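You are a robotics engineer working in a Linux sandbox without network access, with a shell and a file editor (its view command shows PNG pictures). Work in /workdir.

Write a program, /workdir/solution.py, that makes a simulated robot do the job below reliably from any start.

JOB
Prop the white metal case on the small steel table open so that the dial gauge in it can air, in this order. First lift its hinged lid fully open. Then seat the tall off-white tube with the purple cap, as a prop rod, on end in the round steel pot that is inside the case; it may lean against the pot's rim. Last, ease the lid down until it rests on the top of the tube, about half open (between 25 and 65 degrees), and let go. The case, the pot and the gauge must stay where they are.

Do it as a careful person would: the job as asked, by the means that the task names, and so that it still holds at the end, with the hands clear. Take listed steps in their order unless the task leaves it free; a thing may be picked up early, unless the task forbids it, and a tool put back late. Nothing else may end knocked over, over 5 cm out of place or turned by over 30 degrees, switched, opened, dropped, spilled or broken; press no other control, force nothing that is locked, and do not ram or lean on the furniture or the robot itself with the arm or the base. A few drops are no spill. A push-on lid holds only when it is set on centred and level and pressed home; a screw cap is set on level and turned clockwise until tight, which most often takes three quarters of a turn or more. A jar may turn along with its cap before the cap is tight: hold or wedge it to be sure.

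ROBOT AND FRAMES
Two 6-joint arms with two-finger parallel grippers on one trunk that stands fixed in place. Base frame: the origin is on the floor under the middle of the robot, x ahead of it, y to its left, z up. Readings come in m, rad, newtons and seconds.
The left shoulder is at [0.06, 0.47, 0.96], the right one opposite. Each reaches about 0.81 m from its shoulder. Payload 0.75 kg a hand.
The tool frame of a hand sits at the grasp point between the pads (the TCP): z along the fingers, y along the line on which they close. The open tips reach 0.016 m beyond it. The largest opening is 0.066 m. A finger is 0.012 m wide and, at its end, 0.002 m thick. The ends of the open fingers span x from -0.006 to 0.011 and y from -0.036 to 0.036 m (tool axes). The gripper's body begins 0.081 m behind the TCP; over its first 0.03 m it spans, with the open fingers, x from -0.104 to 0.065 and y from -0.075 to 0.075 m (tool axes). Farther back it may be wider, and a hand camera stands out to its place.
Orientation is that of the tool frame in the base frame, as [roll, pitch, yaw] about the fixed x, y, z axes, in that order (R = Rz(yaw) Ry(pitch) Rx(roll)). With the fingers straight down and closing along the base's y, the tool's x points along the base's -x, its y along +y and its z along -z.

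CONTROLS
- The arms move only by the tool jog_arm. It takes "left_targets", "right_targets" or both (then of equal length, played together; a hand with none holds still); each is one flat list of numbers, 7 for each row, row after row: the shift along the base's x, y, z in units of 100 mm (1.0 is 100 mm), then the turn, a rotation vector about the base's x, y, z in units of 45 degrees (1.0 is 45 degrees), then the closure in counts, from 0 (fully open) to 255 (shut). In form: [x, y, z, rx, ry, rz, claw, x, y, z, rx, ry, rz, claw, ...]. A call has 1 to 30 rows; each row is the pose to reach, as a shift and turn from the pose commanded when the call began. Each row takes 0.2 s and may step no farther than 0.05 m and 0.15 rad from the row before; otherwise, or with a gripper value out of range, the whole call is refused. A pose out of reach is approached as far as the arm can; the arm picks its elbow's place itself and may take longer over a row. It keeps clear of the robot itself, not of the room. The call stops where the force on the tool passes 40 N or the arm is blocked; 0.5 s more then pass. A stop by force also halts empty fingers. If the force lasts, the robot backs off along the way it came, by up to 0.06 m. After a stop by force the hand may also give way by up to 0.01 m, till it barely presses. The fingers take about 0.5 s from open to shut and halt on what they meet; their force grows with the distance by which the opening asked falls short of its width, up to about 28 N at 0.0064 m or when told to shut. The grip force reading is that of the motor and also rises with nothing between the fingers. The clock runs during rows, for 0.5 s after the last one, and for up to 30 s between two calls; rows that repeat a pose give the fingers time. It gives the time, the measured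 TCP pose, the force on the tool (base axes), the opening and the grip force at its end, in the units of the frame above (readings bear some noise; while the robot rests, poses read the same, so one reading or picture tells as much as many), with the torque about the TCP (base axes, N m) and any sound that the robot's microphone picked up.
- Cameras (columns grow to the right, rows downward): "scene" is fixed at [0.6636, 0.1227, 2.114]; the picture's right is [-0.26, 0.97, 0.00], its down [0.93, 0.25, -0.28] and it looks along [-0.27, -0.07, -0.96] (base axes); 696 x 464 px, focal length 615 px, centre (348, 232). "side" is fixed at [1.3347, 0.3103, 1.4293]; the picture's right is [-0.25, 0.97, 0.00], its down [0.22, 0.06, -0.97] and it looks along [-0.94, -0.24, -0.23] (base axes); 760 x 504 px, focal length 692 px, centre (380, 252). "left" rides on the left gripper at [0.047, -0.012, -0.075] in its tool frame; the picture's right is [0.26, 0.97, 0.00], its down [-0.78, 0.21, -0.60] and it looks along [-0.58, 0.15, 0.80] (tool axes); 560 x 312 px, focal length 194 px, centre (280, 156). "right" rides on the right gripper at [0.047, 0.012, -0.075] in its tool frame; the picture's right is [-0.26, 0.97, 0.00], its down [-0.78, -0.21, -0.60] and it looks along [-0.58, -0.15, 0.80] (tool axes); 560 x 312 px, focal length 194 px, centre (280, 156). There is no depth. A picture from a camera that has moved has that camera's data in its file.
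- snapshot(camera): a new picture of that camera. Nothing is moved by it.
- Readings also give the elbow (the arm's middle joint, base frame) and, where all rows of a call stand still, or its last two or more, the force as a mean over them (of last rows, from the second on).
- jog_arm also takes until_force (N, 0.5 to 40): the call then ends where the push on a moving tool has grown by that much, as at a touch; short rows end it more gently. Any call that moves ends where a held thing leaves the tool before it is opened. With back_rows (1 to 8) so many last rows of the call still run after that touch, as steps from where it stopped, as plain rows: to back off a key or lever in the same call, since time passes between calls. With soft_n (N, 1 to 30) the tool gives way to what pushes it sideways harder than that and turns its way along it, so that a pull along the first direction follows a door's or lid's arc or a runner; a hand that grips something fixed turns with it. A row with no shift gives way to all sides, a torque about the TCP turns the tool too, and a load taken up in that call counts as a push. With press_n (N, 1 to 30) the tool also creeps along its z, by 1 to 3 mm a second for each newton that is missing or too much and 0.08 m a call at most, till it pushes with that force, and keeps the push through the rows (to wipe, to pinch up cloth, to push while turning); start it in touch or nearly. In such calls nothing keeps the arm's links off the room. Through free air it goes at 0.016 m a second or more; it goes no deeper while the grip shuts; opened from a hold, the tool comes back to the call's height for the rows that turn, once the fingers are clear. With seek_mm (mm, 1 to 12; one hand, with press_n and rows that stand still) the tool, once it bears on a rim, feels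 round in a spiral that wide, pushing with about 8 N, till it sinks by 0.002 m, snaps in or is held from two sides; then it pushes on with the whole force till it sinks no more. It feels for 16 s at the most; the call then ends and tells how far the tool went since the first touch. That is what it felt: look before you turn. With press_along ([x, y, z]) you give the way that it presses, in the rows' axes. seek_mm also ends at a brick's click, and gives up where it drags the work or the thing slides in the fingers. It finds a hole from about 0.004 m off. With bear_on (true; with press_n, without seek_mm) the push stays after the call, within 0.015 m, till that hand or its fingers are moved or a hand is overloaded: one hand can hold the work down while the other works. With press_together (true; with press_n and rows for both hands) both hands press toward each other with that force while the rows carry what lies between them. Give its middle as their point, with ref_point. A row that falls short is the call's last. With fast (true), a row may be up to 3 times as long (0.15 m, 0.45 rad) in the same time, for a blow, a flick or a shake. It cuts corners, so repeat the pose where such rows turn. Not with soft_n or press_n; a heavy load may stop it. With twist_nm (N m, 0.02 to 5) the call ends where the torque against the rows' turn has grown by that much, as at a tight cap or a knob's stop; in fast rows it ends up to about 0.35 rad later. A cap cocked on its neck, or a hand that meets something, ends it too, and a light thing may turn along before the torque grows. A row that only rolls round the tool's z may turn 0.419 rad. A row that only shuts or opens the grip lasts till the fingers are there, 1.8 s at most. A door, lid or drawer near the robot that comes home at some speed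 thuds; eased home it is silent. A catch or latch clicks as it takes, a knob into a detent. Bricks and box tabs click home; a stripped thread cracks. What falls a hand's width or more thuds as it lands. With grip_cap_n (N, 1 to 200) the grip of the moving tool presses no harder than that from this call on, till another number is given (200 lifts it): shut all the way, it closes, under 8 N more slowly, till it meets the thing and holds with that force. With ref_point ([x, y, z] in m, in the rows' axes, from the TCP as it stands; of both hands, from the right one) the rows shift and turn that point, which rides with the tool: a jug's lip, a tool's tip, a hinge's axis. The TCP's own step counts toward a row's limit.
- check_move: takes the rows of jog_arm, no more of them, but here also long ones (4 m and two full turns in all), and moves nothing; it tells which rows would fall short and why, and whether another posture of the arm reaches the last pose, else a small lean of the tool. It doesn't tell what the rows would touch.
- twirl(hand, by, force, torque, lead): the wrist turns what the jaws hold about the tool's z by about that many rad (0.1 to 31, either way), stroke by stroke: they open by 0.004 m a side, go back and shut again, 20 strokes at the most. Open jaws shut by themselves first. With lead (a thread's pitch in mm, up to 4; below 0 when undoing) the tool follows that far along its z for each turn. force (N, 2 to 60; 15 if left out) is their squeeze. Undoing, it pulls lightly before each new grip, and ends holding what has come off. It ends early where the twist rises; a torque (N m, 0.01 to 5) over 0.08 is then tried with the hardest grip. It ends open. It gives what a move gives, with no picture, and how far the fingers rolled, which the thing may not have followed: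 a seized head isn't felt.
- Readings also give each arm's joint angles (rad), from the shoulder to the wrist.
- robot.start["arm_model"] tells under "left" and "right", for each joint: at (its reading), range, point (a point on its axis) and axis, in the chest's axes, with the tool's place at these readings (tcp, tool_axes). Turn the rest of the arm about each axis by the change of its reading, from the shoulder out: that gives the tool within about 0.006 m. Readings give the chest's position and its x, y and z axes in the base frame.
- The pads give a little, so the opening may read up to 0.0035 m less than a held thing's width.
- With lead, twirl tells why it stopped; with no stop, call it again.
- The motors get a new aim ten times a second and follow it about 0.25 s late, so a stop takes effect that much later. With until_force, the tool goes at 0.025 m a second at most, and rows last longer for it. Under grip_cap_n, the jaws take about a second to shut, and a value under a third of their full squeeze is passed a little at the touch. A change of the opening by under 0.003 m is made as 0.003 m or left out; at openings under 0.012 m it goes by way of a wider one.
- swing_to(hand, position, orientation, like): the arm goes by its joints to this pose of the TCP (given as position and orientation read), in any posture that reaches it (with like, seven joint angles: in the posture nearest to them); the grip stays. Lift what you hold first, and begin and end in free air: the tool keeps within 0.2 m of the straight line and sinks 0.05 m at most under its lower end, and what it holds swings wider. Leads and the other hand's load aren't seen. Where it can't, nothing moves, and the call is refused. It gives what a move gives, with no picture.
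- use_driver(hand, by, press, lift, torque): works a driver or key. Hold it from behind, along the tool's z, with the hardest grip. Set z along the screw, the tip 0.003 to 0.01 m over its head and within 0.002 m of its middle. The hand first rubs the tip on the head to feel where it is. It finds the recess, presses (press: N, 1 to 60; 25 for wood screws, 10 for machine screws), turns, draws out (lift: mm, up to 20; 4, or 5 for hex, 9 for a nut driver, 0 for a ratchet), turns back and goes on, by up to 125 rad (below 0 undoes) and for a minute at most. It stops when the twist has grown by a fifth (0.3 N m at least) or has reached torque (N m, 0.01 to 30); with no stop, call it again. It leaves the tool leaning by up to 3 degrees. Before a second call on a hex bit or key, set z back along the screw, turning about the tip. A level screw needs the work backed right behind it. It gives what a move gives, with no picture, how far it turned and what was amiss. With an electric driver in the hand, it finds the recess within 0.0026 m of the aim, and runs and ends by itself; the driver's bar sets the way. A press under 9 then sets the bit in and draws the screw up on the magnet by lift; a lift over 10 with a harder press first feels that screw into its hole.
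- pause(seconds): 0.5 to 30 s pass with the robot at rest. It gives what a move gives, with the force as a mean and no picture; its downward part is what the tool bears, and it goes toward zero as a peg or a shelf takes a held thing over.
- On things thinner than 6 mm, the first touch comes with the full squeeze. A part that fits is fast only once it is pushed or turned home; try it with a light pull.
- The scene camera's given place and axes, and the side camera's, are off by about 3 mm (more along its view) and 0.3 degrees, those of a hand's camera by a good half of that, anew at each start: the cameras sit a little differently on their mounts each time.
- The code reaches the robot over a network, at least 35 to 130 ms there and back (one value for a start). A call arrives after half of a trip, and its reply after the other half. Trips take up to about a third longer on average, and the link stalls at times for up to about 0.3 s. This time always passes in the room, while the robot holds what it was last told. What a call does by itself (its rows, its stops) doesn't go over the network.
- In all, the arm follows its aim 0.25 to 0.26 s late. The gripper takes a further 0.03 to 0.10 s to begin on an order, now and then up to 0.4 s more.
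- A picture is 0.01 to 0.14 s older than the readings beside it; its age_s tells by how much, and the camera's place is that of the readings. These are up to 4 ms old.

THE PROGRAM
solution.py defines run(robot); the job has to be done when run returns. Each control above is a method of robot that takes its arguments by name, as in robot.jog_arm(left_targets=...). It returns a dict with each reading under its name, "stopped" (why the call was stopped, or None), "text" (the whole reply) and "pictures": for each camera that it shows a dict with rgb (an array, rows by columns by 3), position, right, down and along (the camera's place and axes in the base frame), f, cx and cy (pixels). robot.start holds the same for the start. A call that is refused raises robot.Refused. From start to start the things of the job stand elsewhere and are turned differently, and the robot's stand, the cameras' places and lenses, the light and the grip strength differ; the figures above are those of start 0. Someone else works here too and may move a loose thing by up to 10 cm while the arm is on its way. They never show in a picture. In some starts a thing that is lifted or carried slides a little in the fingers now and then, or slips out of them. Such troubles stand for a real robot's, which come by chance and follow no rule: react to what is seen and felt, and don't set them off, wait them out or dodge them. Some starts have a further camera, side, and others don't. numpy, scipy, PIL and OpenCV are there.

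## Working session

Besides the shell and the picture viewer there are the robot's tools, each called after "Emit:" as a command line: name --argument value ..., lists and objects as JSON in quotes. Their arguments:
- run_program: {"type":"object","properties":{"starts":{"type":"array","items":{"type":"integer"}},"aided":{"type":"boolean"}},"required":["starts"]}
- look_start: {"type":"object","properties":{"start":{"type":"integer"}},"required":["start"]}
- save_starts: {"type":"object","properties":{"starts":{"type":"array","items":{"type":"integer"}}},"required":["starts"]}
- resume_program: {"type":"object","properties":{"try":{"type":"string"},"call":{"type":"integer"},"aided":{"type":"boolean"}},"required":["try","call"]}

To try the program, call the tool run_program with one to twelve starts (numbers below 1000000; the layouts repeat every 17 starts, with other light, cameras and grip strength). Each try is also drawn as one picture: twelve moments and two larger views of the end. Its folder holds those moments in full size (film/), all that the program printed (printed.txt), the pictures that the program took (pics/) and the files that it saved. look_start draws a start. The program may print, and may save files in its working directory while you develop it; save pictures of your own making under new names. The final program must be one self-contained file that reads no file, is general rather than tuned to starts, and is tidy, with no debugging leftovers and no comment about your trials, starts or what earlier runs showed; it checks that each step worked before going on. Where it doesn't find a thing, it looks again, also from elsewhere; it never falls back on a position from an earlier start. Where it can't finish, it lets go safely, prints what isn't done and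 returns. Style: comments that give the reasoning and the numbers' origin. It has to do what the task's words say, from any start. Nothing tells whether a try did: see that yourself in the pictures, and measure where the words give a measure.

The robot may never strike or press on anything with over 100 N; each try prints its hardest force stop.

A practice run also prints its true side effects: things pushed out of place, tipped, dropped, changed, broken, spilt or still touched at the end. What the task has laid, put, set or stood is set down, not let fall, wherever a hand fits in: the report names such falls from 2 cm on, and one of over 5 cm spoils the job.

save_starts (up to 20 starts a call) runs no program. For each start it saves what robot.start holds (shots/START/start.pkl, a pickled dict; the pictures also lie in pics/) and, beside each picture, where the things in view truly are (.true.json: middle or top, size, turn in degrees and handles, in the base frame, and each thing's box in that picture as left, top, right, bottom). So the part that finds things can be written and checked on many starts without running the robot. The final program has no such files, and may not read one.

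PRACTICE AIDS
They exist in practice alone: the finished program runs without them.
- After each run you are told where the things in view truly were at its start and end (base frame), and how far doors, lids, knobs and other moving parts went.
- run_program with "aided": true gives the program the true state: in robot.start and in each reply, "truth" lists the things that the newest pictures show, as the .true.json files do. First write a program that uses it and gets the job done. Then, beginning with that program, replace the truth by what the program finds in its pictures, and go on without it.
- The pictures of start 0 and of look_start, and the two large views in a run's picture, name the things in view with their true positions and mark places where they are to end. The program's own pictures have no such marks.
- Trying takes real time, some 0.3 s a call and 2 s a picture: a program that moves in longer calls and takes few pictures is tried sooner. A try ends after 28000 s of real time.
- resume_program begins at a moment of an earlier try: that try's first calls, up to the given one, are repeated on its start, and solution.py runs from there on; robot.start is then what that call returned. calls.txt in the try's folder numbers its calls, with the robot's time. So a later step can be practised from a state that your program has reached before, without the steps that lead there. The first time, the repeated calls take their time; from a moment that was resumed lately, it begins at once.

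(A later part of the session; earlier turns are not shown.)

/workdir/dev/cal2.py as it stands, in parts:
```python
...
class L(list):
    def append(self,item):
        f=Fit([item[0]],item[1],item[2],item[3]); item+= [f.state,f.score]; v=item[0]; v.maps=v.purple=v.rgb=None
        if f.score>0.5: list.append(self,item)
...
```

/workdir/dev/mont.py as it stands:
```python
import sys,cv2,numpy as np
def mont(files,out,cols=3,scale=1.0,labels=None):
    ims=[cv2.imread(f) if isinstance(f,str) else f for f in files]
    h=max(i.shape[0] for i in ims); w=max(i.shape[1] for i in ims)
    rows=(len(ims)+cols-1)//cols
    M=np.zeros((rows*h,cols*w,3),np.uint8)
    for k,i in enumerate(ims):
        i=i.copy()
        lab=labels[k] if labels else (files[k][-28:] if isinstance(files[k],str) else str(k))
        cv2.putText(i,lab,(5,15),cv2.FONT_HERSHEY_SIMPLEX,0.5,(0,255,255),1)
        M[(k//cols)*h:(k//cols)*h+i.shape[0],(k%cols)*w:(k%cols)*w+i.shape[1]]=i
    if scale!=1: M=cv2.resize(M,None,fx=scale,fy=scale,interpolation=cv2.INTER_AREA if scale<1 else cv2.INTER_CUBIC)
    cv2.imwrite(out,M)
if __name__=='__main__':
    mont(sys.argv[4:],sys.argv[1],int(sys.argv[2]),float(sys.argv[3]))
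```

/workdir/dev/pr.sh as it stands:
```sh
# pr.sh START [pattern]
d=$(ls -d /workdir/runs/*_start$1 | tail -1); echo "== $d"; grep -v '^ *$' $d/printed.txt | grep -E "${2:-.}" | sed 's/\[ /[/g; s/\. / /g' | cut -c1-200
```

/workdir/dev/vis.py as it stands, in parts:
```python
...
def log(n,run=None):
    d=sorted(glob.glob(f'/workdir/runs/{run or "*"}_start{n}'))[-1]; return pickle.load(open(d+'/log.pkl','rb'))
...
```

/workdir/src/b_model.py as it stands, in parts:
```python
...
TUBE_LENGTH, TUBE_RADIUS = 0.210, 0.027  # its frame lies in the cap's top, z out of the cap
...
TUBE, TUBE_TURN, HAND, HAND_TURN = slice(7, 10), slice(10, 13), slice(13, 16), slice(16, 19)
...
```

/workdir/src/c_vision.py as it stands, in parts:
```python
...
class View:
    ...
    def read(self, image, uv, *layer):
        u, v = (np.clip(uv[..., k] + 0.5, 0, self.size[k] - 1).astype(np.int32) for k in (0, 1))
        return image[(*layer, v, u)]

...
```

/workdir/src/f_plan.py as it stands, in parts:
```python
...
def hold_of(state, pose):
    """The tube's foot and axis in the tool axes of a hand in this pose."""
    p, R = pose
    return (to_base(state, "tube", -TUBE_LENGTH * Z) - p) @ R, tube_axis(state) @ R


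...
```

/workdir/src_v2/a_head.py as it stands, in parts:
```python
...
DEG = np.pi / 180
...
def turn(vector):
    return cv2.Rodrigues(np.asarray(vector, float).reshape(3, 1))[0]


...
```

```bash
cd /workdir && for s in 25 30; do sh dev/pr.sh $s | grep -vE ' watch|locate_pot|take_post|0\.0[0-9] (mid|dt)' | tail -n +6 | cut -c1-125; done; for s in 19 21 24 37; do sh dev/pr.sh $s 'TEST|Attempt|TEXT|Done|measure' | head -7 | cut -c1-125; done
```

```text
 10 grasp_bar r 0.64 e[2 9 -1][-3 -5 0] rm[-1 1 1] g36.0 | lid -0.0 piv [0 0 0]
 25 locate_tub l 0.61 dt[-2 1 -3] terr[3 -1 1] lm[-3 2 7] g66.0 | lid 98.3 piv [0 1 0]
 28 grasp_tube l 0.73 e[-2 -3 -6][1 2 1] dt[-2 -1 2] terr[1 -2 3] lm[-2 1 1] g66.0 | lid 98.6 piv [0 1 0]
 30 grasp_tube l 0.76 e[-2 -4 -4][1 2 0] dt[1 0 1] terr[2 -2 4] lm[2 2 -2] g66.0 | lid 98.7 piv [0 1 0]
TEST DROP at [356 151 1104]
Attempt 1 ended: the tube is not in the left hand.
 42 survey l 0.72 e[-3 -1 -7][-1 0 3] LID 99.0 d[3 0] lm[-5 -3 0] g66.0 | lid 98.8 piv [0 1 0]
 42 survey l 0.73 dt[6 5 -2] terr[1 -3 1] lm[-5 -3 0] g66.0 | lid 98.8 piv [0 1 0]
 49 locate_tub l 0.11 dt[0 7 4] terr[46 -68 86] lm[0 -3 -9] g66.0 | lid 99.0 piv [0 1 0]
 49 locate_tub l 0.34 dt[-7 3 0] terr[68 129 4] lm[0 -3 -9] g66.0 | lid 99.0 piv [0 1 0]
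 53 grasp_tube l 0.79 e[4 -3 -1][2 1 2] dt[4 1 0] terr[4 -2 2] lm[-3 -4 -1] g66.0 | lid 99.0 piv [1 1 0]
 55 grasp_tube l 0.76 e[4 -2 -2][2 1 1] dt[2 1 -1] terr[5 0 1] lm[-2 0 -3] g66.0 | lid 99.0 piv [1 1 0]
 59 measure_ho l 0.10 dt[0 -8 -10] terr[-13 -52 -49] lm[0 0 -4] g50.0 | lid 99.0 piv [1 1 0]
 62 measure_ho l 0.11 dt[-1 1 7] terr[4 3 -57] lm[-5 -3 -4] g50.0 | lid 99.0 piv [1 1 0]
 71 grasp_tube l 0.75 e[0 -2 -5][1 2 0] dt[-6 -10 0] terr[3 0 4] lm[-3 0 -8] g66.0 | lid 99.1 piv [1 1 0]
 73 grasp_tube l 0.76 e[-1 -2 -4][2 2 0] dt[0 0 0] terr[3 0 4] lm[-2 1 -4] g66.0 | lid 99.1 piv [1 1 0]
 77 measure_ho l 0.65 dt[0 3 -6] terr[1 1 4] lm[0 0 -11] g48.8 | lid 99.1 piv [1 1 0]
 77 measure_ho l 0.63 e[-2 -2 -7][1 1 0] lm[0 0 -11] g48.8 | lid 99.1 piv [1 1 0]
 79 measure_ho l 0.65 dt[0 0 0] terr[1 0 0] lm[-1 0 0] g48.8 | lid 99.1 piv [1 1 0]
 79 measure_ho l 0.71 e[0 -1 -8][1 1 0] lm[-1 0 0] g48.8 | lid 99.1 piv [1 1 0]
 86 grasp_tube l 0.75 e[0 -1 -4][1 2 0] dt[-2 -4 0] terr[2 0 4] lm[0 -1 2] g66.0 | lid 99.2 piv [1 1 0]
 88 grasp_tube l 0.77 e[-1 -3 -4][1 2 0] dt[0 0 0] terr[2 -1 4] lm[1 0 -1] g66.0 | lid 99.2 piv [1 1 0]
 92 measure_ho l 0.52 dt[-1 7 -2] terr[1 0 6] lm[0 0 -12] g48.8 | lid 99.2 piv [1 1 0]
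 92 measure_ho l 0.73 e[0 -1 -5][1 1 0] lm[0 0 -12] g48.8 | lid 99.2 piv [1 1 0]
 94 measure_ho l 0.63 mid[-2 18 133] foot[0 2 146] tilt[-9 -1] lm[1 0 -3] g46.8 | lid 99.2 piv [1 1 0] mid [-2 14 134] tilt 9
 94 measure_ho l 0.58 e[-4 2 -6][-1 0 0] lm[1 0 -3] g46.8 | lid 99.2 piv [1 1 0] mid [-2 14 134] tilt 9
 96 measure_ho l 0.70 mid[-4 4 92] foot[-4 5 104] tilt[1 0] lm[-4 -1 -2] g46.8 | lid 99.2 piv [1 1 0] mid [-1 -2 95] tilt 3
 96 measure_ho l 0.53 e[-3 2 -4][-1 0 1] lm[-4 -1 -2] g46.8 | lid 99.2 piv [1 1 0] mid [-1 -2 95] tilt 3
 98 measure_ho l 0.66 mid[-4 1 35] foot[-7 2 47] tilt[0 1] lm[-3 -3 -11] g46.8 | lid 99.2 piv [1 1 0] mid [-3 -4 36] tilt 4
 98 measure_ho l 0.59 e[0 -4 -3][1 1 1] lm[-3 -3 -11] g46.8 | lid 99.2 piv [1 1 0] mid [-3 -4 36] tilt 4
100 measure_ho l 0.64 mid[1 5 1] foot[1 4 13] tilt[-1 0] lm[1 2 9] g46.8 | lid 99.2 piv [1 1 0] mid [-1 5 0] tilt 1
100 measure_ho l 0.59 e[-1 -4 -4][1 1 1] lm[1 2 9] g46.8 | lid 99.2 piv [1 1 0] mid [-1 5 0] tilt 1
Done: the lid rests on the tube at 43 degrees.
real time 831
 10 grasp_bar r 0.63 e[-2 -2 18][4 0 -2] rm[-1 2 3] g36.0 | lid -0.0 piv [0 0 0]
 25 locate_tub l 0.72 dt[-2 0 -1] terr[-2 -12 11] lm[0 0 4] g66.0 | lid 99.4 piv [0 -1 0]
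 28 grasp_tube l 0.81 e[-4 -12 4][2 0 -1] dt[2 1 0] terr[-1 -11 11] lm[-1 1 4] g66.0 | lid 99.8 piv [0 -1 0]
 30 grasp_tube l 0.77 e[-4 -12 5][2 0 -1] dt[0 0 1] terr[0 -11 12] lm[3 3 -1] g66.0 | lid 99.8 piv [0 -1 0]
TEST DROP at [507 118 1096]
 37 measure_ho l 0.34 dt[-5 6 -11] terr[11 -49 26] lm[2 -1 -15] g43.7 | lid 99.9 piv [0 -1 0]
 39 measure_ho l 0.39 dt[7 7 -2] terr[5 -58 33] lm[-3 -1 7] g43.7 | lid 100.0 piv [0 -1 0]
 39 measure_ho l 0.80 e[-4 -12 5][2 0 -1] lm[-3 -1 7] g43.7 | lid 100.0 piv [0 -1 0]
 47 grasp_tube l 0.58 e[-3 -12 5][2 0 -1] dt[-2 3 -1] terr[12 -4 88] lm[1 1 -11] g65.5 | lid 100.0 piv [0 -1 0]
 47 grasp_tube l 0.58 e[-1 -13 5][2 0 -2] dt[-2 8 1] terr[13 2 90] lm[1 1 -11] g65.5 | lid 100.0 piv [0 -1 0]
Attempt 1 ended: the left hand doesn't see things where they were.
 53 survey l 0.67 e[-10 -5 1][1 -1 1] LID 100.2 d[-3 -5] lm[-5 0 2] g65.5 | lid 100.0 piv [0 -1 0]
 53 survey l 0.72 dt[7 -1 -2] terr[-1 -12 4] lm[-5 0 2] g65.5 | lid 100.0 piv [0 -1 0]
 60 locate_tub l 0.65 dt[5 -1 -1] terr[0 -12 5] lm[1 -2 -13] g65.5 | lid 100.0 piv [0 -1 0]
 64 grasp_tube l 0.77 e[-1 -10 10][1 -1 -1] dt[1 2 0] terr[-2 -10 8] lm[0 -1 -7] g65.5 | lid 100.0 piv [0 0 0]
 66 grasp_tube l 0.74 e[-1 -11 9][0 -1 -1] dt[1 -1 -1] terr[-1 -11 7] lm[0 1 -2] g65.5 | lid 100.0 piv [0 0 0]
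 70 measure_ho l 0.73 dt[0 2 -1] terr[-1 -9 8] lm[-3 -3 -13] g50.4 | lid 100.0 piv [0 0 0]
 70 measure_ho l 0.54 e[0 -10 9][0 -1 0] lm[-3 -3 -13] g50.4 | lid 100.0 piv [0 0 0]
 73 measure_ho l 0.68 dt[0 0 -4] terr[5 -7 11] lm[-2 -2 -4] g50.4 | lid 100.0 piv [0 0 0]
 73 measure_ho l 0.72 e[-3 -13 2][0 0 -2] lm[-2 -2 -4] g50.4 | lid 100.0 piv [0 0 0]
 81 grasp_tube l 0.82 e[-2 -12 3][2 0 -2] dt[-3 5 -1] terr[1 -10 10] lm[1 2 4] g66.0 | lid 100.0 piv [0 0 0]
 83 grasp_tube l 0.76 e[-2 -13 4][2 0 -2] dt[0 0 0] terr[1 -11 11] lm[3 0 4] g66.0 | lid 100.0 piv [0 0 0]
 87 measure_ho l 0.61 dt[1 2 0] terr[1 -11 11] lm[2 -1 -16] g49.3 | lid 100.0 piv [0 0 0]
 87 measure_ho l 0.61 e[-2 -14 4][2 0 -1] lm[2 -1 -16] g49.3 | lid 100.0 piv [0 0 0]
 89 measure_ho l 0.61 mid[-2 14 146] foot[0 1 159] tilt[-7 -1] lm[-1 0 0] g49.3 | lid 100.0 piv [0 0 0] mid [-6 15 147] tilt 
 89 measure_ho l 0.62 e[-4 -17 7][2 -1 0] lm[-1 0 0] g49.3 | lid 100.0 piv [0 0 0] mid [-6 15 147] tilt 8
 91 measure_ho l 0.59 mid[-2 5 94] foot[-2 5 106] tilt[0 0] lm[-1 1 0] g49.3 | lid 100.0 piv [0 0 0] mid [-4 10 91] tilt 1
 91 measure_ho l 0.63 e[-5 -15 6][2 -1 0] lm[-1 1 0] g49.3 | lid 100.0 piv [0 0 0] mid [-4 10 91] tilt 1
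 93 measure_ho l 0.57 mid[-1 4 46] foot[-2 3 58] tilt[0 1] lm[0 0 0] g49.3 | lid 100.0 piv [0 0 0] mid [-3 7 44] tilt 1
 93 measure_ho l 0.68 e[-7 -11 6][1 -1 -1] lm[0 0 0] g49.3 | lid 100.0 piv [0 0 0] mid [-3 7 44] tilt 1
 95 measure_ho l 0.60 mid[0 5 2] foot[-1 5 14] tilt[0 0] lm[0 1 9] g49.3 | lid 100.0 piv [0 0 0] mid [-1 4 0] tilt 1
 95 measure_ho l 0.65 e[-8 -11 5][1 -1 -1] lm[0 1 9] g49.3 | lid 100.0 piv [0 0 0] mid [-1 4 0] tilt 1
Done: the lid rests on the tube at 44 degrees.
real time 765
== /workdir/runs/017_start19
TEST MODE topple 0
TEST DROP at [350 172 1089]
 37 measure_ho l 0.69 dt[-3 -3 0] terr[6 -4 3] lm[-1 1 -6] g52.2 | lid 100.0 piv [0 0 0]
 37 measure_ho l 0.79 e[8 6 6][-3 3 -1] lm[-1 1 -6] g52.2 | lid 100.0 piv [0 0 0]
 39 measure_ho l 0.71 mid[1 14 140] foot[0 1 153] tilt[-7 0] lm[4 0 -6] g52.1 | lid 100.0 piv [0 0 0] mid [-1 15 136] tilt 5
 39 measure_ho l 0.61 e[7 13 -1][-3 3 -1] lm[4 0 -6] g52.1 | lid 100.0 piv [0 0 0] mid [-1 15 136] tilt 5
== /workdir/runs/017_start21
TEST MODE topple 60
TEST DROP at [330 173 1103]
 37 measure_ho l 0.02 dt[-9 13 -5] terr[-2 -2 4] lm[1 -1 -6] g43.6 | lid 100.0 piv [-1 -2 0]
 37 measure_ho l 0.33 dt[-3 8 -10] terr[18 -39 29] lm[1 -1 -6] g43.6 | lid 100.0 piv [-1 -2 0]
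 39 measure_ho l 0.01 dt[4 -6 9] terr[12 -36 -19] lm[-3 -2 1] g43.6 | lid 100.0 piv [-1 -2 0]
 39 measure_ho l 0.27 dt[5 7 -11] terr[18 -43 25] lm[-3 -2 1] g43.6 | lid 100.0 piv [-1 -2 0]
== /workdir/runs/017_start24
TEST MODE topple 0
TEST DROP at [467 179 1096]
 37 measure_ho l 0.54 dt[1 -17 3] terr[-3 -2 11] lm[0 1 -11] g53.0 | lid 98.6 piv [-3 0 0]
 37 measure_ho l 0.70 e[-2 -5 0][2 2 0] lm[0 1 -11] g53.0 | lid 98.6 piv [-3 0 0]
 39 measure_ho l 0.65 mid[-3 32 141] foot[-3 22 154] tilt[-5 0] lm[2 0 0] g53.0 | lid 98.6 piv [-3 0 0] mid [1 30 142] tilt 6
 39 measure_ho l 0.70 e[-1 -5 -1][1 0 -1] lm[2 0 0] g53.0 | lid 98.6 piv [-3 0 0] mid [1 30 142] tilt 6
== /workdir/runs/017_start37
TEST MODE topple 0
TEST DROP at [438 302 1100]
 36 measure_ho l 0.56 dt[-3 10 4] terr[-2 5 4] lm[2 1 -8] g49.4 | lid 99.3 piv [0 -1 0]
 36 measure_ho l 0.75 e[-1 4 -2][0 0 0] lm[2 1 -8] g49.4 | lid 99.3 piv [0 -1 0]
 38 measure_ho l 0.57 mid[-2 0 144] foot[-5 1 156] tilt[1 1] lm[-1 -1 -3] g49.3 | lid 99.4 piv [0 -1 0] mid [-1 2 147] tilt 1
 38 measure_ho l 0.62 e[-2 7 0][0 0 0] lm[-1 -1 -3] g49.3 | lid 99.4 piv [0 -1 0] mid [-1 2 147] tilt 1
```

View /workdir/runs/017_start25/film.png

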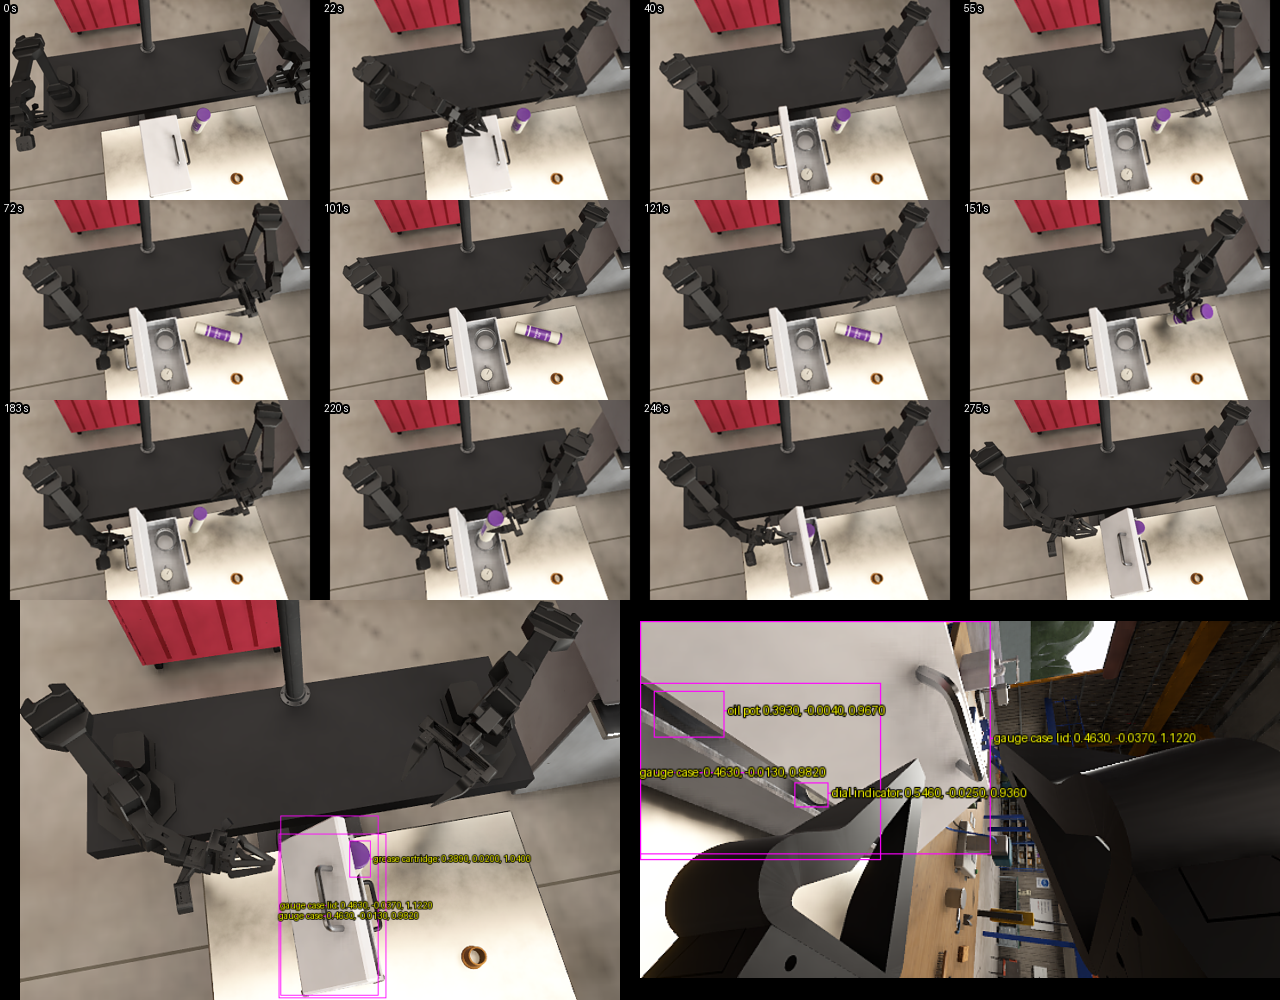

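```bash
cd /workdir && cat > dev/hold.py <<'E'
exec(open('/workdir/dev/vis.py').read())
for d in sorted(sum([glob.glob('/workdir/runs/%s'%a) for a in sys.argv[1:]],[])):
    try: L=pickle.load(open(d+'/log.pkl','rb'))
    except Exception: continue
    out=[];last=None
    for e in L:
        if e['who'] in('measure_hold','look_holding') and e['parts']==('tube',):
            a=e['pics'][0][1]; s=e['state']; p,R=a.p+s[HAND],turn(s[HAND_TURN])@a.R
            foot,axis=hold_of(s,(p,R)); t='%d:%.0f/%.0f°g%.0f'%(e['n'],(TUBE_LENGTH+foot@axis)*1e3,np.arcsin(-axis[2])/DEG,a.gap*1e3)+('?' if e['score']<.35 else '')
            if last==e['n']: out.pop()
            out.append(t); last=e['n']
    print(d[-11:],*out)
E
python dev/hold.py '014_*' '015_*' '016_*' '017_*'
```

```text
/014_start1 31:68/21°g50 33:65/21°g50 35:65/21°g50 37:66/21°g50 39:66/20°g50
014_start10 44:64/20°g50 46:64/21°g50 48:64/20°g50 50:64/21°g50 52:64/20°g50
014_start12 43:65/20°g49 45:65/20°g49 47:65/21°g49 49:65/20°g49 51:66/20°g49
014_start15 31:55/6°g50 39:55/6°g50 41:55/6°g50 43:55/6°g50 45:55/6°g50
014_start16 44:63/20°g50 46:62/20°g50 48:62/20°g50 50:63/20°g50 52:63/20°g50
/014_start3 30:64/20°g52 32:64/20°g52 34:64/20°g52 36:64/20°g52 38:64/20°g52 40:64/20°g52
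015_start13 31:66/15°g50 33:66/15°g50 35:67/15°g50 37:67/16°g50 39:67/15°g50
015_start14 31:65/21°g50 33:65/21°g50 35:65/21°g50 37:65/21°g50 39:65/20°g50
015_start17 31:67/16°g50 33:67/16°g50 35:67/16°g50 37:66/17°g50 39:67/16°g50
/015_start2 31:58/22°g50 33:58/22°g49 35:58/22°g49 37:58/22°g49 39:58/21°g49
015_start28 31:63/20°g50 33:61/21°g49 35:60/22°g49 37:61/22°g49 39:60/21°g49 41:60/20°g49
015_start32 31:57/6°g50 36:56/6°g50 38:53/6°g50 40:53/6°g50 42:53/6°g50 44:54/6°g50
/015_start4 31:68/16°g50 33:67/16°g50 35:67/16°g50 37:67/16°g50 39:67/16°g50
/015_start5 31:66/20°g50 33:66/20°g50 35:65/20°g50 37:66/20°g50 39:66/20°g50 41:66/19°g50
/015_start6 31:62/20°g49 33:62/20°g49 35:62/20°g49 37:62/20°g49 39:61/20°g49
/015_start7 31:65/21°g50 33:65/21°g50 35:65/21°g50 37:65/21°g50 39:65/21°g50 41:65/21°g50
/015_start8 31:63/20°g50 33:62/20°g50 35:62/20°g50 37:62/20°g50 39:62/20°g50 41:62/20°g50
/015_start9 31:67/21°g49 33:62/22°g49 35:61/22°g49 37:62/22°g49 39:62/22°g49 41:62/22°g49
016_start18 32:65/20°g50 56:64/21°g50 58:64/21°g50 60:64/21°g50 62:64/21°g50 64:64/19°g50
016_start20 33:63/20°g52 59:66/21°g52 61:66/21°g52 63:66/21°g52 65:66/21°g52 67:66/21°g52 69:66/21°g52
016_start22 32:66/20°g50 56:61/19°g50 58:60/19°g50 60:60/19°g50 62:60/19°g50 64:61/19°g50
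016_start24 37:25/22°g49 39:23/22°g49 52:64/21°g50 54:64/21°g50 56:64/21°g50 58:62/21°g50 60:64/21°g50
016_start27 47:63/20°g50
016_start30 34:65/16°g50 60:62/20°g50 62:62/20°g50 64:62/20°g50 66:62/20°g50 68:62/19°g50
016_start31 34:66/20°g50 61:71/19°g49? 65:71/19°g49? 67:76/23°g49? 69:76/25°g48? 71:75/24°g48? 73:72/23°g48? 75:68/17°g48? 77:70/18°g48?
016_start34 34:66/16°g49 60:66/16°g49 62:65/16°g49 64:64/16°g49 66:64/16°g49 68:65/14°g49
017_start19 37:31/21°g52 39:30/21°g52 41:30/21°g52 43:28/21°g50 45:28/20°g50
017_start21 37:51/49°g44? 39:61/50°g44? 52:62/15°g50 54:61/15°g50 56:62/16°g50 58:62/16°g50 60:62/15°g50
017_start24 37:40/18°g53 39:40/9°g53 41:39/8°g53 43:40/8°g53 45:40/7°g53
017_start25 59:35/70°g50? 62:47/44°g50? 77:27/22°g49 79:27/22°g49 92:60/23°g49 94:50/25°g47 96:49/25°g47 98:49/25°g47 100:49/25°g47
017_start30 37:46/49°g44? 39:53/52°g44 70:103/4°g50 73:100/5°g50 87:60/16°g49 89:60/16°g49 91:60/16°g49 93:60/16°g49 95:60/15°g49
017_start37 36:36/24°g49 38:35/24°g49 40:35/24°g49 42:35/24°g49 44:35/25°g49 46:35/24°g49
```

```bash
cd /workdir && sh dev/build.sh final && wc solution.py && cat src/a_head.py src/b_model.py src/c_vision.py
```

```text
 1464  9244 72037 solution.py
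"""Props the case open: lid up by its bar, tube into the pot, lid down onto the tube.

The arms' readings are some millimetres and degrees off, so each grasp and the seating are steered
by the hand's own camera: a wire model of the case, lid, pot and tube is fitted to the picture's
edges, which tells where the hand truly is against the thing that it works on.
"""
import contextlib
import functools
import itertools

import cv2
import numpy as np
from scipy.spatial.transform import Rotation

DEG = np.pi / 180
X, Y, Z = np.eye(3)
NO_BALLS = np.zeros((0, 4))  # arms and loads are balls: rows of (x, y, z, radius)


def turn(vector):
    return cv2.Rodrigues(np.asarray(vector, float).reshape(3, 1))[0]


def turn_vector(R):
    return Rotation.from_matrix(R).as_rotvec()


def unit(v):
    return v / np.maximum(np.linalg.norm(v, axis=-1, keepdims=True), 1e-9)


norm = np.linalg.norm

# ------------------------------------------------------------------------------------------------
# The things. Sizes in metres, measured in the cameras' pictures.
# The case's frame lies in the middle of its underside, x along the hinge, y to the opening side.
# ------------------------------------------------------------------------------------------------
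TABLE_HEIGHT = 0.92
BODY = np.array([[-0.1493, -0.0775, -0.001], [0.1493, 0.0775, 0.125]])
WALL = 0.002
POST_PROUD, POST_WIDTH = 0.0025, 0.0116  # the grey posts on the case's corners
HINGE = np.array([0.0, -0.0788, 0.1565])
SLAB = np.array([[-0.1493, 0.0, -0.0305], [0.1493, 0.159, -0.001]])  # the lid, from its hinge
CHAMFER = 0.003
LID_STOP = 100 * DEG
BAR = np.array([0.0, 0.1243, 0.0373])  # middle of the lid's bar, from the hinge
BAR_HALF, BAR_RADIUS, BAR_BEND = 0.055, 0.005, 0.012
CARRY = np.array([0.0, 0.1005, 0.0887])  # middle of the dark carrying handle
CARRY_HALF, CARRY_RADIUS, CARRY_BEND = 0.050, 0.0047, 0.008
POT_FLOOR, POT_RIM = 0.012, 0.086  # heights over the table
POT_MOUTH = 0.045  # the radius inside its rim
POT_RINGS = ((0.047, 0.084), (0.0445, 0.071), (0.042, 0.064), (0.0365, 0.0095))  # rim, step and floor: radius, height
TUBE_LENGTH, TUBE_RADIUS = 0.210, 0.027  # its frame lies in the cap's top, z out of the cap
CAP_HEIGHT, CAP_TOP, CAP_RADIUS = 0.009, 0.026, 0.0278

# A state is one vector. HAND is how the true hand is shifted and turned from its reading.
CASE, YAW, LID, POT = slice(0, 3), 3, 4, slice(5, 7)
TUBE, TUBE_TURN, HAND, HAND_TURN = slice(7, 10), slice(10, 13), slice(13, 16), slice(16, 19)
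STATE_SIZE = 19


def spread(case=0.0, height=0.0, yaw=0.0, lid=0.0, pot=0.0, tube=0.0, tube_turn=0.0, lever=0 * Z,
           hand=0.0, hand_turn=0.0):
    """How far each part of a state may be off (m, degrees), a row for each; what is 0 is held fixed.
    The tube turns about the point from which `lever` leads to its top."""
    s = np.zeros(STATE_SIZE)
    s[CASE], s[YAW], s[LID], s[POT] = (case, case, height), yaw * DEG, lid * DEG, pot
    s[TUBE], s[TUBE_TURN] = tube, np.multiply(tube_turn, DEG)
    s[HAND], s[HAND_TURN] = hand, hand_turn * DEG
    rows = np.diag(s)
    rows[TUBE_TURN, TUBE] = np.cross(rows[TUBE_TURN, TUBE_TURN], lever)
    return rows


def frame(state, part):
    """Axes and origin of a part in the base frame."""
    if part == "tube":
        return turn(state[TUBE_TURN]), state[TUBE]
    R, p = turn(Z * state[YAW]), state[CASE]
    if part == "lid":
        return R @ turn(X * state[LID]), p + R @ HINGE
    if part == "pot":
        return R, p + R @ np.append(state[POT], 0.0)
    return R, p


def to_base(state, part, points):
    R, p = frame(state, part)
    return np.asarray(points) @ R.T + p


def to_part(state, part, points):
    R, p = frame(state, part)
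    return (np.asarray(points) - p) @ R


def with_lid(state, angle):
    state = state.copy()
    state[LID] = angle
    return state


def with_tube(state, top, axis):
    state = state.copy()
    state[TUBE], state[TUBE_TURN] = top, unit(np.cross(Z, axis)) * np.arccos(np.clip(axis[2], -1, 1))
    return state


def tube_axis(state):
    return frame(state, "tube")[0][:, 2]


def tube_fallen(state):
    """Its sizes let it stand by itself up to a tilt of 14 degrees."""
    return tube_axis(state)[2] < np.cos(12 * DEG)


def strokes(corners, step=0.005):
    """Short pieces of a line through these corners: rows of (middle, piece's vector)."""
    rows = []
    for a, b in zip(np.array(corners[:-1], float), np.array(corners[1:], float)):
        n = max(1, round(norm(b - a) / step))
        middles = a + np.outer(np.arange(0.5, n) / n, b - a)
        rows.append(np.hstack([middles, np.tile((b - a) / n, (n, 1))]))
    return np.vstack(rows)


def ring(radius, z, pieces=40):
    a = np.linspace(0, 2 * np.pi, pieces + 1)
    return strokes(np.c_[radius * np.cos(a), radius * np.sin(a), np.full_like(a, z)], step=1.0)


def oblong(low, high, z):
    (a, b), (c, d) = low[:2], high[:2]
    return strokes([(a, b, z), (c, b, z), (c, d, z), (a, d, z), (a, b, z)])


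def chamfered_edges(box, chamfer):
    """Strokes along both borders of each chamfer, with the normals of the two faces that meet there."""
    middle, half, rows = box.mean(axis=0), (box[1] - box[0]) / 2, []
    for along, face, other in itertools.permutations(np.eye(3)):
        for i, j in itertools.product((1, -1), repeat=2):
            centre = middle + half * i * face + (half - chamfer) * j * other
            line = strokes([centre - (half - chamfer) * along, centre + (half - chamfer) * along])
            rows.append(np.hstack([line, np.tile([*(i * face), *(i * face + j * other)], (len(line), 1))]))
    return np.vstack(rows)


def bow(middle, half, out, height, bend):
    """The middle line of a U-shaped handle that stands `height` out from its face."""
    quarter = np.linspace(0, np.pi / 2, 4)
    side = [(half - bend + bend * np.sin(a), bend * np.cos(a) - bend) for a in quarter]
    side.append((half, -height))
    line = [(-u, v) for u, v in side[::-1]] + side
    return strokes([middle + u * X + v * out for u, v in line], step=0.003)


def flanks(line, radius, eye):
    """The two outlines that a round rod along this line shows to an eye."""
    along = unit(line[:, 3:])
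    to_eye = eye - line[:, :3]
    to_eye -= along * np.sum(to_eye * along, axis=1, keepdims=True)
    lean = np.minimum(radius / norm(to_eye, axis=1, keepdims=True), 0.99)
    sideways = np.cross(along, unit(to_eye)) * np.sqrt(1 - lean ** 2)
    return np.vstack([np.hstack([line[:, :3] + radius * (unit(to_eye) * lean + k * sideways), line[:, 3:]])
                      for k in (1, -1)])


def corner_posts():
    """Each grey post shows its outer edge and its two borders to the white walls."""
    x, y = BODY[1, :2] + POST_PROUD
    return np.vstack([strokes([(i * u, j * v, 0.0), (i * u, j * v, BODY[1, 2])]) for i in (1, -1) for j in (1, -1)
                      for u, v in ((x, y), (x - POST_WIDTH, y), (x, y - POST_WIDTH))])


LID_EDGES = chamfered_edges(SLAB, CHAMFER)
BODY_EDGES = np.vstack([oblong(*BODY, BODY[0, 2]), oblong(*BODY, BODY[1, 2]), corner_posts()])
BAR_LINE = bow(BAR, BAR_HALF, Z, BAR[2], BAR_BEND)
CARRY_LINE = bow(CARRY, CARRY_HALF, Y, CARRY[1] - BODY[1, 1], CARRY_BEND)
POT_EDGES = np.vstack([ring(*r) for r in POT_RINGS])
TUBE_LINE = strokes([(0, 0, -TUBE_LENGTH), (0, 0, -CAP_HEIGHT)])
TUBE_RINGS = np.vstack([ring(CAP_TOP, 0.0007), ring(CAP_RADIUS, -CAP_HEIGHT), ring(TUBE_RADIUS, -TUBE_LENGTH)])


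def wire(part, eye):
    """The edges of a part for an eye in the part's frame."""
    if part == "body":
        return np.vstack([BODY_EDGES, flanks(CARRY_LINE, CARRY_RADIUS, eye)])
    if part == "lid":
        # Only the outline: the creases inside it are white on white.
        facing = [np.sum((eye - LID_EDGES[:, :3]) * LID_EDGES[:, k:k + 3], axis=1) > 0 for k in (6, 9)]
        return np.vstack([LID_EDGES[facing[0] != facing[1], :6], flanks(BAR_LINE, BAR_RADIUS, eye)])
    if part == "pot":
        return POT_EDGES
    return np.vstack([TUBE_RINGS, flanks(TUBE_LINE, TUBE_RADIUS, eye)])


def meets_box(points, eye, box, inset):
    ray = eye - points
    ray = np.where(np.abs(ray) < 1e-9, 1e-9, ray)
    a, b = (box[0] + inset - points) / ray, (box[1] - inset - points) / ray
    near, far = np.minimum(a, b).max(axis=-1), np.maximum(a, b).min(axis=-1)
    return (near < far) & (far > 0) & (near < 1)


def meets_cylinder(points, eye, radius, low, high):
    ray = eye - points
    ray = np.where(np.abs(ray) < 1e-9, 1e-9, ray)
    a, b = np.sum(ray[:, :2] ** 2, axis=1), np.sum(ray[:, :2] * points[:, :2], axis=1)
    root = b * b - a * (np.sum(points[:, :2] ** 2, axis=1) - radius ** 2)
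    half = np.sqrt(np.maximum(root, 0))
    ends = (np.array([[low], [high]]) - points[:, 2]) / ray[:, 2]
    near, far = np.maximum((-b - half) / a, ends.min(axis=0)), np.minimum((-b + half) / a, ends.max(axis=0))
    return (near < far) & (far > 0) & (near < 1)


def hidden(state, points, eye, tube_known=True):
    """Which points (base frame) the lid, the case's walls or the tube hide from the eye."""
    def local(part):
        return to_part(state, part, points), to_part(state, part, eye)

    p, e = local("body")
    inside = np.all((p > BODY[0] + WALL) & (p < BODY[1] - [WALL, WALL, 0.0005]), axis=1)
    rise = np.maximum(e[2] - p[:, 2:], 1e-6)
    at_rim = p + (e - p) * (BODY[1, 2] - p[:, 2:]) / rise
    behind_wall = np.any(np.abs(at_rim[:, :2]) > BODY[1, :2] - WALL, axis=1)
    out = np.where(inside, behind_wall, meets_box(p, e, BODY, 0.0005))
    out |= meets_box(*local("lid"), SLAB, 0.6 * CHAMFER)
    p, e = local("pot")
    at_rim = p + (e - p) * (POT_RIM - p[:, 2:]) / rise
    out |= (norm(p[:, :2], axis=1) < POT_MOUTH) & (p[:, 2] < POT_RIM - 0.001) & (norm(at_rim[:, :2], axis=1) > POT_MOUTH)
    if tube_known:
        out |= meets_cylinder(*local("tube"), TUBE_RADIUS - 0.0005, -TUBE_LENGTH + 0.0005, -0.0015)
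    return out


# ------------------------------------------------------------------------------------------------
# Seeing
# ------------------------------------------------------------------------------------------------
BINS = 8  # edge directions that are told apart
REACHES = (8, 4, 2)  # px within which an edge counts, from the coarse search to the fine one

# Outlines of the two fingers in the right hand's picture (px), open and shut to 8 mm.
# The left hand's picture is its mirror image.
FINGERS_OPEN = np.array([[(218, 126), (226, 140), (192, 312), (-60, 312), (0, 222), (30, 202), (88, 190)],
                         [(342, 94), (342, 117), (465, 312), (700, 312), (600, 84), (555, 84), (505, 98)]])
FINGERS_SHUT = np.array([[(268, 114), (274, 135), (268, 312), (75, 312), (98, 205), (125, 178), (180, 168)],
                         [(285, 108), (288, 130), (342, 312), (545, 312), (435, 140), (405, 118), (365, 126)]])


class View:
    """One picture with its camera, and maps of where it shows edges of each direction."""

    def __init__(self, picture, arm=None, balls=NO_BALLS):
        """`arm` carries the camera, if any does; `balls` stand for the arms that may be in the picture."""
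        self.rgb, self.balls = np.asarray(picture["rgb"]), balls
        self.place = np.array(picture["position"], float)
        self.axes = np.array([picture[k] for k in ("right", "down", "along")], float)
        self.f, self.centre = picture["f"], np.array([picture["cx"], picture["cy"]], float)
        self.size = np.array(self.rgb.shape[1::-1])
        self.tcp = None if arm is None else arm.p.copy()
        self.free = np.ones(self.rgb.shape[:2], np.uint8)
        if arm is not None:
            share = (arm.gap - 0.008) / 0.058
            for outline in FINGERS_SHUT + share * (FINGERS_OPEN - FINGERS_SHUT):
                if arm.side == "left":
                    outline[:, 0] = self.size[0] - 1 - outline[:, 0]
                cv2.fillPoly(self.free, [np.round(outline).astype(np.int32)], 0)
            self.free = cv2.erode(self.free, np.ones((9, 9), np.uint8))
        self.free[:2] = self.free[-2:] = self.free[:, :2] = self.free[:, -2:] = 0
        self._find_edges()

    def _find_edges(self):
        image = cv2.GaussianBlur(self.rgb.astype(np.float32), (0, 0), 0.7)
        self.gx, self.gy = (cv2.Sobel(image, cv2.CV_32F, k, 1 - k, scale=1 / 8) for k in (1, 0))
        a = np.mean(self.gx ** 2 - self.gy ** 2, axis=2)
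        b = np.mean(2 * self.gx * self.gy, axis=2)
        slope = np.sqrt(np.hypot(a, b))
        across = 0.5 * np.arctan2(cv2.GaussianBlur(b, (0, 0), 1), cv2.GaussianBlur(a, (0, 0), 1))
        # White on white gives faint edges, so an edge counts by how far it stands out of the grain.
        self.grain = max(2.0, 2.0 * float(np.percentile(slope, 35)))
        v, u = np.indices(slope.shape, dtype=np.float32)
        crest = self.free > 0
        for k in (1, -1):
            crest &= slope >= cv2.remap(slope, u + k * np.cos(across), v + k * np.sin(across), cv2.INTER_LINEAR)
        strength = crest * slope ** 2 / (slope ** 2 + self.grain ** 2)
        layers = [strength * (np.cos(2 * across - 2 * np.pi * k / BINS) > 0.8) for k in range(BINS)]
        red, green, blue = np.moveaxis(image, 2, 0)
        tint = (np.minimum(red, blue) - green) / (image.max(axis=2) + 10)
        self.purple = ((tint > 0.1) & (blue > 0.9 * red) & (self.free > 0)).astype(np.float32)
        self.maps = []
        for reach in REACHES:
            disc = cv2.getStructuringElement(cv2.MORPH_ELLIPSE, (reach + 1, reach + 1))
            near = np.array([cv2.GaussianBlur(cv2.dilate(k, disc), (0, 0), 0.4 * reach) for k in layers])
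            # Clutter has edges of all directions, and so speaks for none.
            near -= 0.7 * near.mean(axis=0)
            near[:, self.free == 0] = 0.15
            self.maps.append(np.concatenate([near, cv2.GaussianBlur(self.purple, (0, 0), 0.4 * reach)[None]]))

    def camera(self, state):
        """The camera's axes and place; a hand's camera is moved by the state's hand error."""
        if self.tcp is None:
            return self.axes, self.place
        R = turn(state[HAND_TURN])
        return self.axes @ R.T, self.tcp + state[HAND] + R @ (self.place - self.tcp)

    def pixels(self, state, points):
        axes, place = self.camera(state)
        p = (points - place) @ axes.T
        return np.where(p[..., 2:] > 0.02, self.centre + self.f * p[..., :2] / np.maximum(p[..., 2:], 0.02), -1e4)

    def behind_arms(self, points, eye):
        ray, to_ball = points - eye, self.balls[:, :3] - eye
        along = np.clip(unit(ray) @ to_ball.T, 0, norm(ray, axis=1, keepdims=True))
        miss = np.sum(to_ball ** 2, axis=1) - 2 * along * (unit(ray) @ to_ball.T) + along ** 2
        return np.any(miss < (self.balls[:, 3] + 0.003) ** 2, axis=1)

    def read(self, image, uv, *layer):
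        u, v = (np.clip(uv[..., k] + 0.5, 0, self.size[k] - 1).astype(np.int32) for k in (0, 1))
        return image[(*layer, v, u)]

    def crests(self, uv, normal, reach):
        """Offsets along each normal, and the strength of an edge at each (0 where there is none)."""
        offsets = np.arange(-reach - 1, reach + 1.1, 0.5)
        tangent = normal[:, ::-1] * [-1, 1]
        across = along = 0
        for k in (-1, 0, 1):
            at = ((uv + k * tangent)[:, None] + offsets[:, None] * normal[:, None]).astype(np.float32)
            gx, gy = (cv2.remap(g, at[..., 0], at[..., 1], cv2.INTER_LINEAR) for g in (self.gx, self.gy))
            across += (gx * normal[:, :1, None] + gy * normal[:, 1:, None]) / 3
            along += (gx * tangent[:, :1, None] + gy * tangent[:, 1:, None]) / 3
        slope = np.sqrt(np.mean(across ** 2, axis=2))
        before, here, after = slope[:, :-2], slope[:, 1:-1], slope[:, 2:]
        strength = here ** 2 / (here ** 2 + self.grain ** 2 + 6 * np.mean(along ** 2, axis=2)[:, 1:-1])
        shift = 0.25 * (before - after) / np.minimum(before - 2 * here + after, -1e-6)
        return offsets[1:-1] + np.clip(shift, -0.25, 0.25), strength * (here >= before) * (here > after)


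class Outline:
    """The model's edges that one view should show in a state, and how they move with the state."""

    def __init__(self, view, state, parts, sigma, tube_known):
        eye = view.camera(state)[1]
        wires = [wire(part, to_part(state, part, eye)) for part in parts]

        def points(s, end=0.0):
            return np.vstack([to_base(s, part, w[:, :3] + end * w[:, 3:]) for part, w in zip(parts, wires)])

        uv = view.pixels(state, points(state))
        piece = view.pixels(state, points(state, 0.5)) - view.pixels(state, points(state, -0.5))
        length = norm(piece, axis=1)
        keep = ~hidden(state, points(state), eye, tube_known) & (length > 0.2) & (length < 60)
        keep &= np.all(np.abs(uv - view.size / 2) < view.size / 2 + 30, axis=1) & ~view.behind_arms(points(state), eye)
        self.view, self.uv = view, uv[keep]
        self.part = np.repeat(parts, [len(w) for w in wires])[keep]
        self.weight = np.minimum(length[keep], 5.0)
        self.normal = unit(piece[keep][:, ::-1] * [-1, 1])
        self.layer = np.round(np.arctan2(self.normal[:, 1], self.normal[:, 0]) / np.pi * BINS).astype(int) % BINS
        # Pixels of motion for one sigma of each free number.
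        nudges = sigma[sigma.any(axis=1)] * 0.01
        self.motion = np.stack([(view.pixels(state + d, points(state + d))[keep] - self.uv) / 0.01
                                for d in nudges], axis=2)
        self.slide = np.einsum("ni,nik->nk", self.normal, self.motion)
        self.seen = self.weight * view.read(view.free, self.uv)

    def support(self, steps, level):
        uv = self.uv + np.tensordot(steps.astype(np.float32), self.motion.astype(np.float32), (1, 2))
        return self.view.read(self.view.maps[level], uv, self.layer) @ self.weight


class Fit:
    """The state near a guess whose wire model lies best on the edges of the views."""

    def __init__(self, views, guess, parts, sigma, tube_known=True):
        self.views, self.guess, self.parts, self.tube_known = views, guess, parts, tube_known
        self.sigma = sigma[sigma.any(axis=1)]
        settled = [self._settle(step) for step in self._search()]
        self.score, step, self.match, self.length = max(settled, key=lambda s: s[0])
        self.state = guess + step @ self.sigma

    def _outlines(self, step):
        state = self.guess + step @ self.sigma
        return [Outline(view, state, self.parts, self.sigma, self.tube_known) for view in self.views]

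    def _search(self):
        """A few distinct candidates, in units of sigma: many guesses bred from coarse to fine."""
        random = np.random.default_rng(0)
        n = len(self.sigma)
        origin = np.zeros(n)
        flock = np.vstack([origin, random.normal(size=(min(2500, 200 * n), n))])
        for level in (0, 0, 0, 1, 1, 1, 2, 2):
            outlines = self._outlines(origin)
            total = sum(o.weight.sum() for o in outlines) + 1.0
            merit = sum(o.support(flock - origin, level) for o in outlines) / total
            merit -= 0.003 * np.sum(flock ** 2, axis=1)
            stiffness = sum(o.slide.T * o.weight @ o.slide for o in outlines) / total / (0.3 * REACHES[level]) ** 2
            stiffness = stiffness + 4 * np.eye(n)
            best = flock[np.argsort(-merit)[:300]]
            white = best @ np.linalg.cholesky(stiffness)
            kept = []
            for k in range(len(best)):
                if len(kept) < 24 and np.all(norm(white[kept] - white[k], axis=1) > 2.0):
                    kept.append(k)
            best, origin = best[kept], best[0]
            jumps = random.multivariate_normal(np.zeros(n), np.linalg.inv(stiffness), 30 * len(best))
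            flock = np.vstack([best, np.repeat(best, 30, axis=0) + jumps * random.uniform(0.3, 1.2, (len(jumps), 1))])
        return best[:4]

    def _settle(self, step):
        """Least squares on the nearest edges, in ever narrower bands about the model."""
        for band in (2.5, 2.0, 1.5, 1.2, 1.0, 0.8, 0.8):
            A, b = np.eye(len(step)), -step
            found, length = dict.fromkeys(self.parts, 0.0), dict.fromkeys(self.parts, 0.0)
            for o in self._outlines(step):
                if not len(o.uv):
                    continue
                offset, strength = o.view.crests(o.uv, o.normal, 5)
                pull = strength * np.exp(-0.5 * (offset / band) ** 2)
                share = pull / (pull.sum(axis=1, keepdims=True) + 0.3)
                # Some 6 px of an edge count as one measurement that is good to 1 px.
                A = A + o.slide.T * (o.seen / 6 * share.sum(axis=1)) @ o.slide
                b = b + o.slide.T @ (o.seen / 6 * np.sum(share * offset, axis=1))
                on_edge = np.max(strength * np.exp(-0.5 * (offset / 1.2) ** 2), axis=1)
                for part in self.parts:
                    found[part] += np.sum((o.seen * on_edge)[o.part == part])
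                    length[part] += np.sum(o.seen[o.part == part])
            step = step + np.linalg.solve(A, b)
        score = (sum(found.values()) + 10) / (sum(length.values()) + 50) - 0.003 * step @ step
        return score, step, {part: found[part] / (length[part] + 10) for part in self.parts}, length
```

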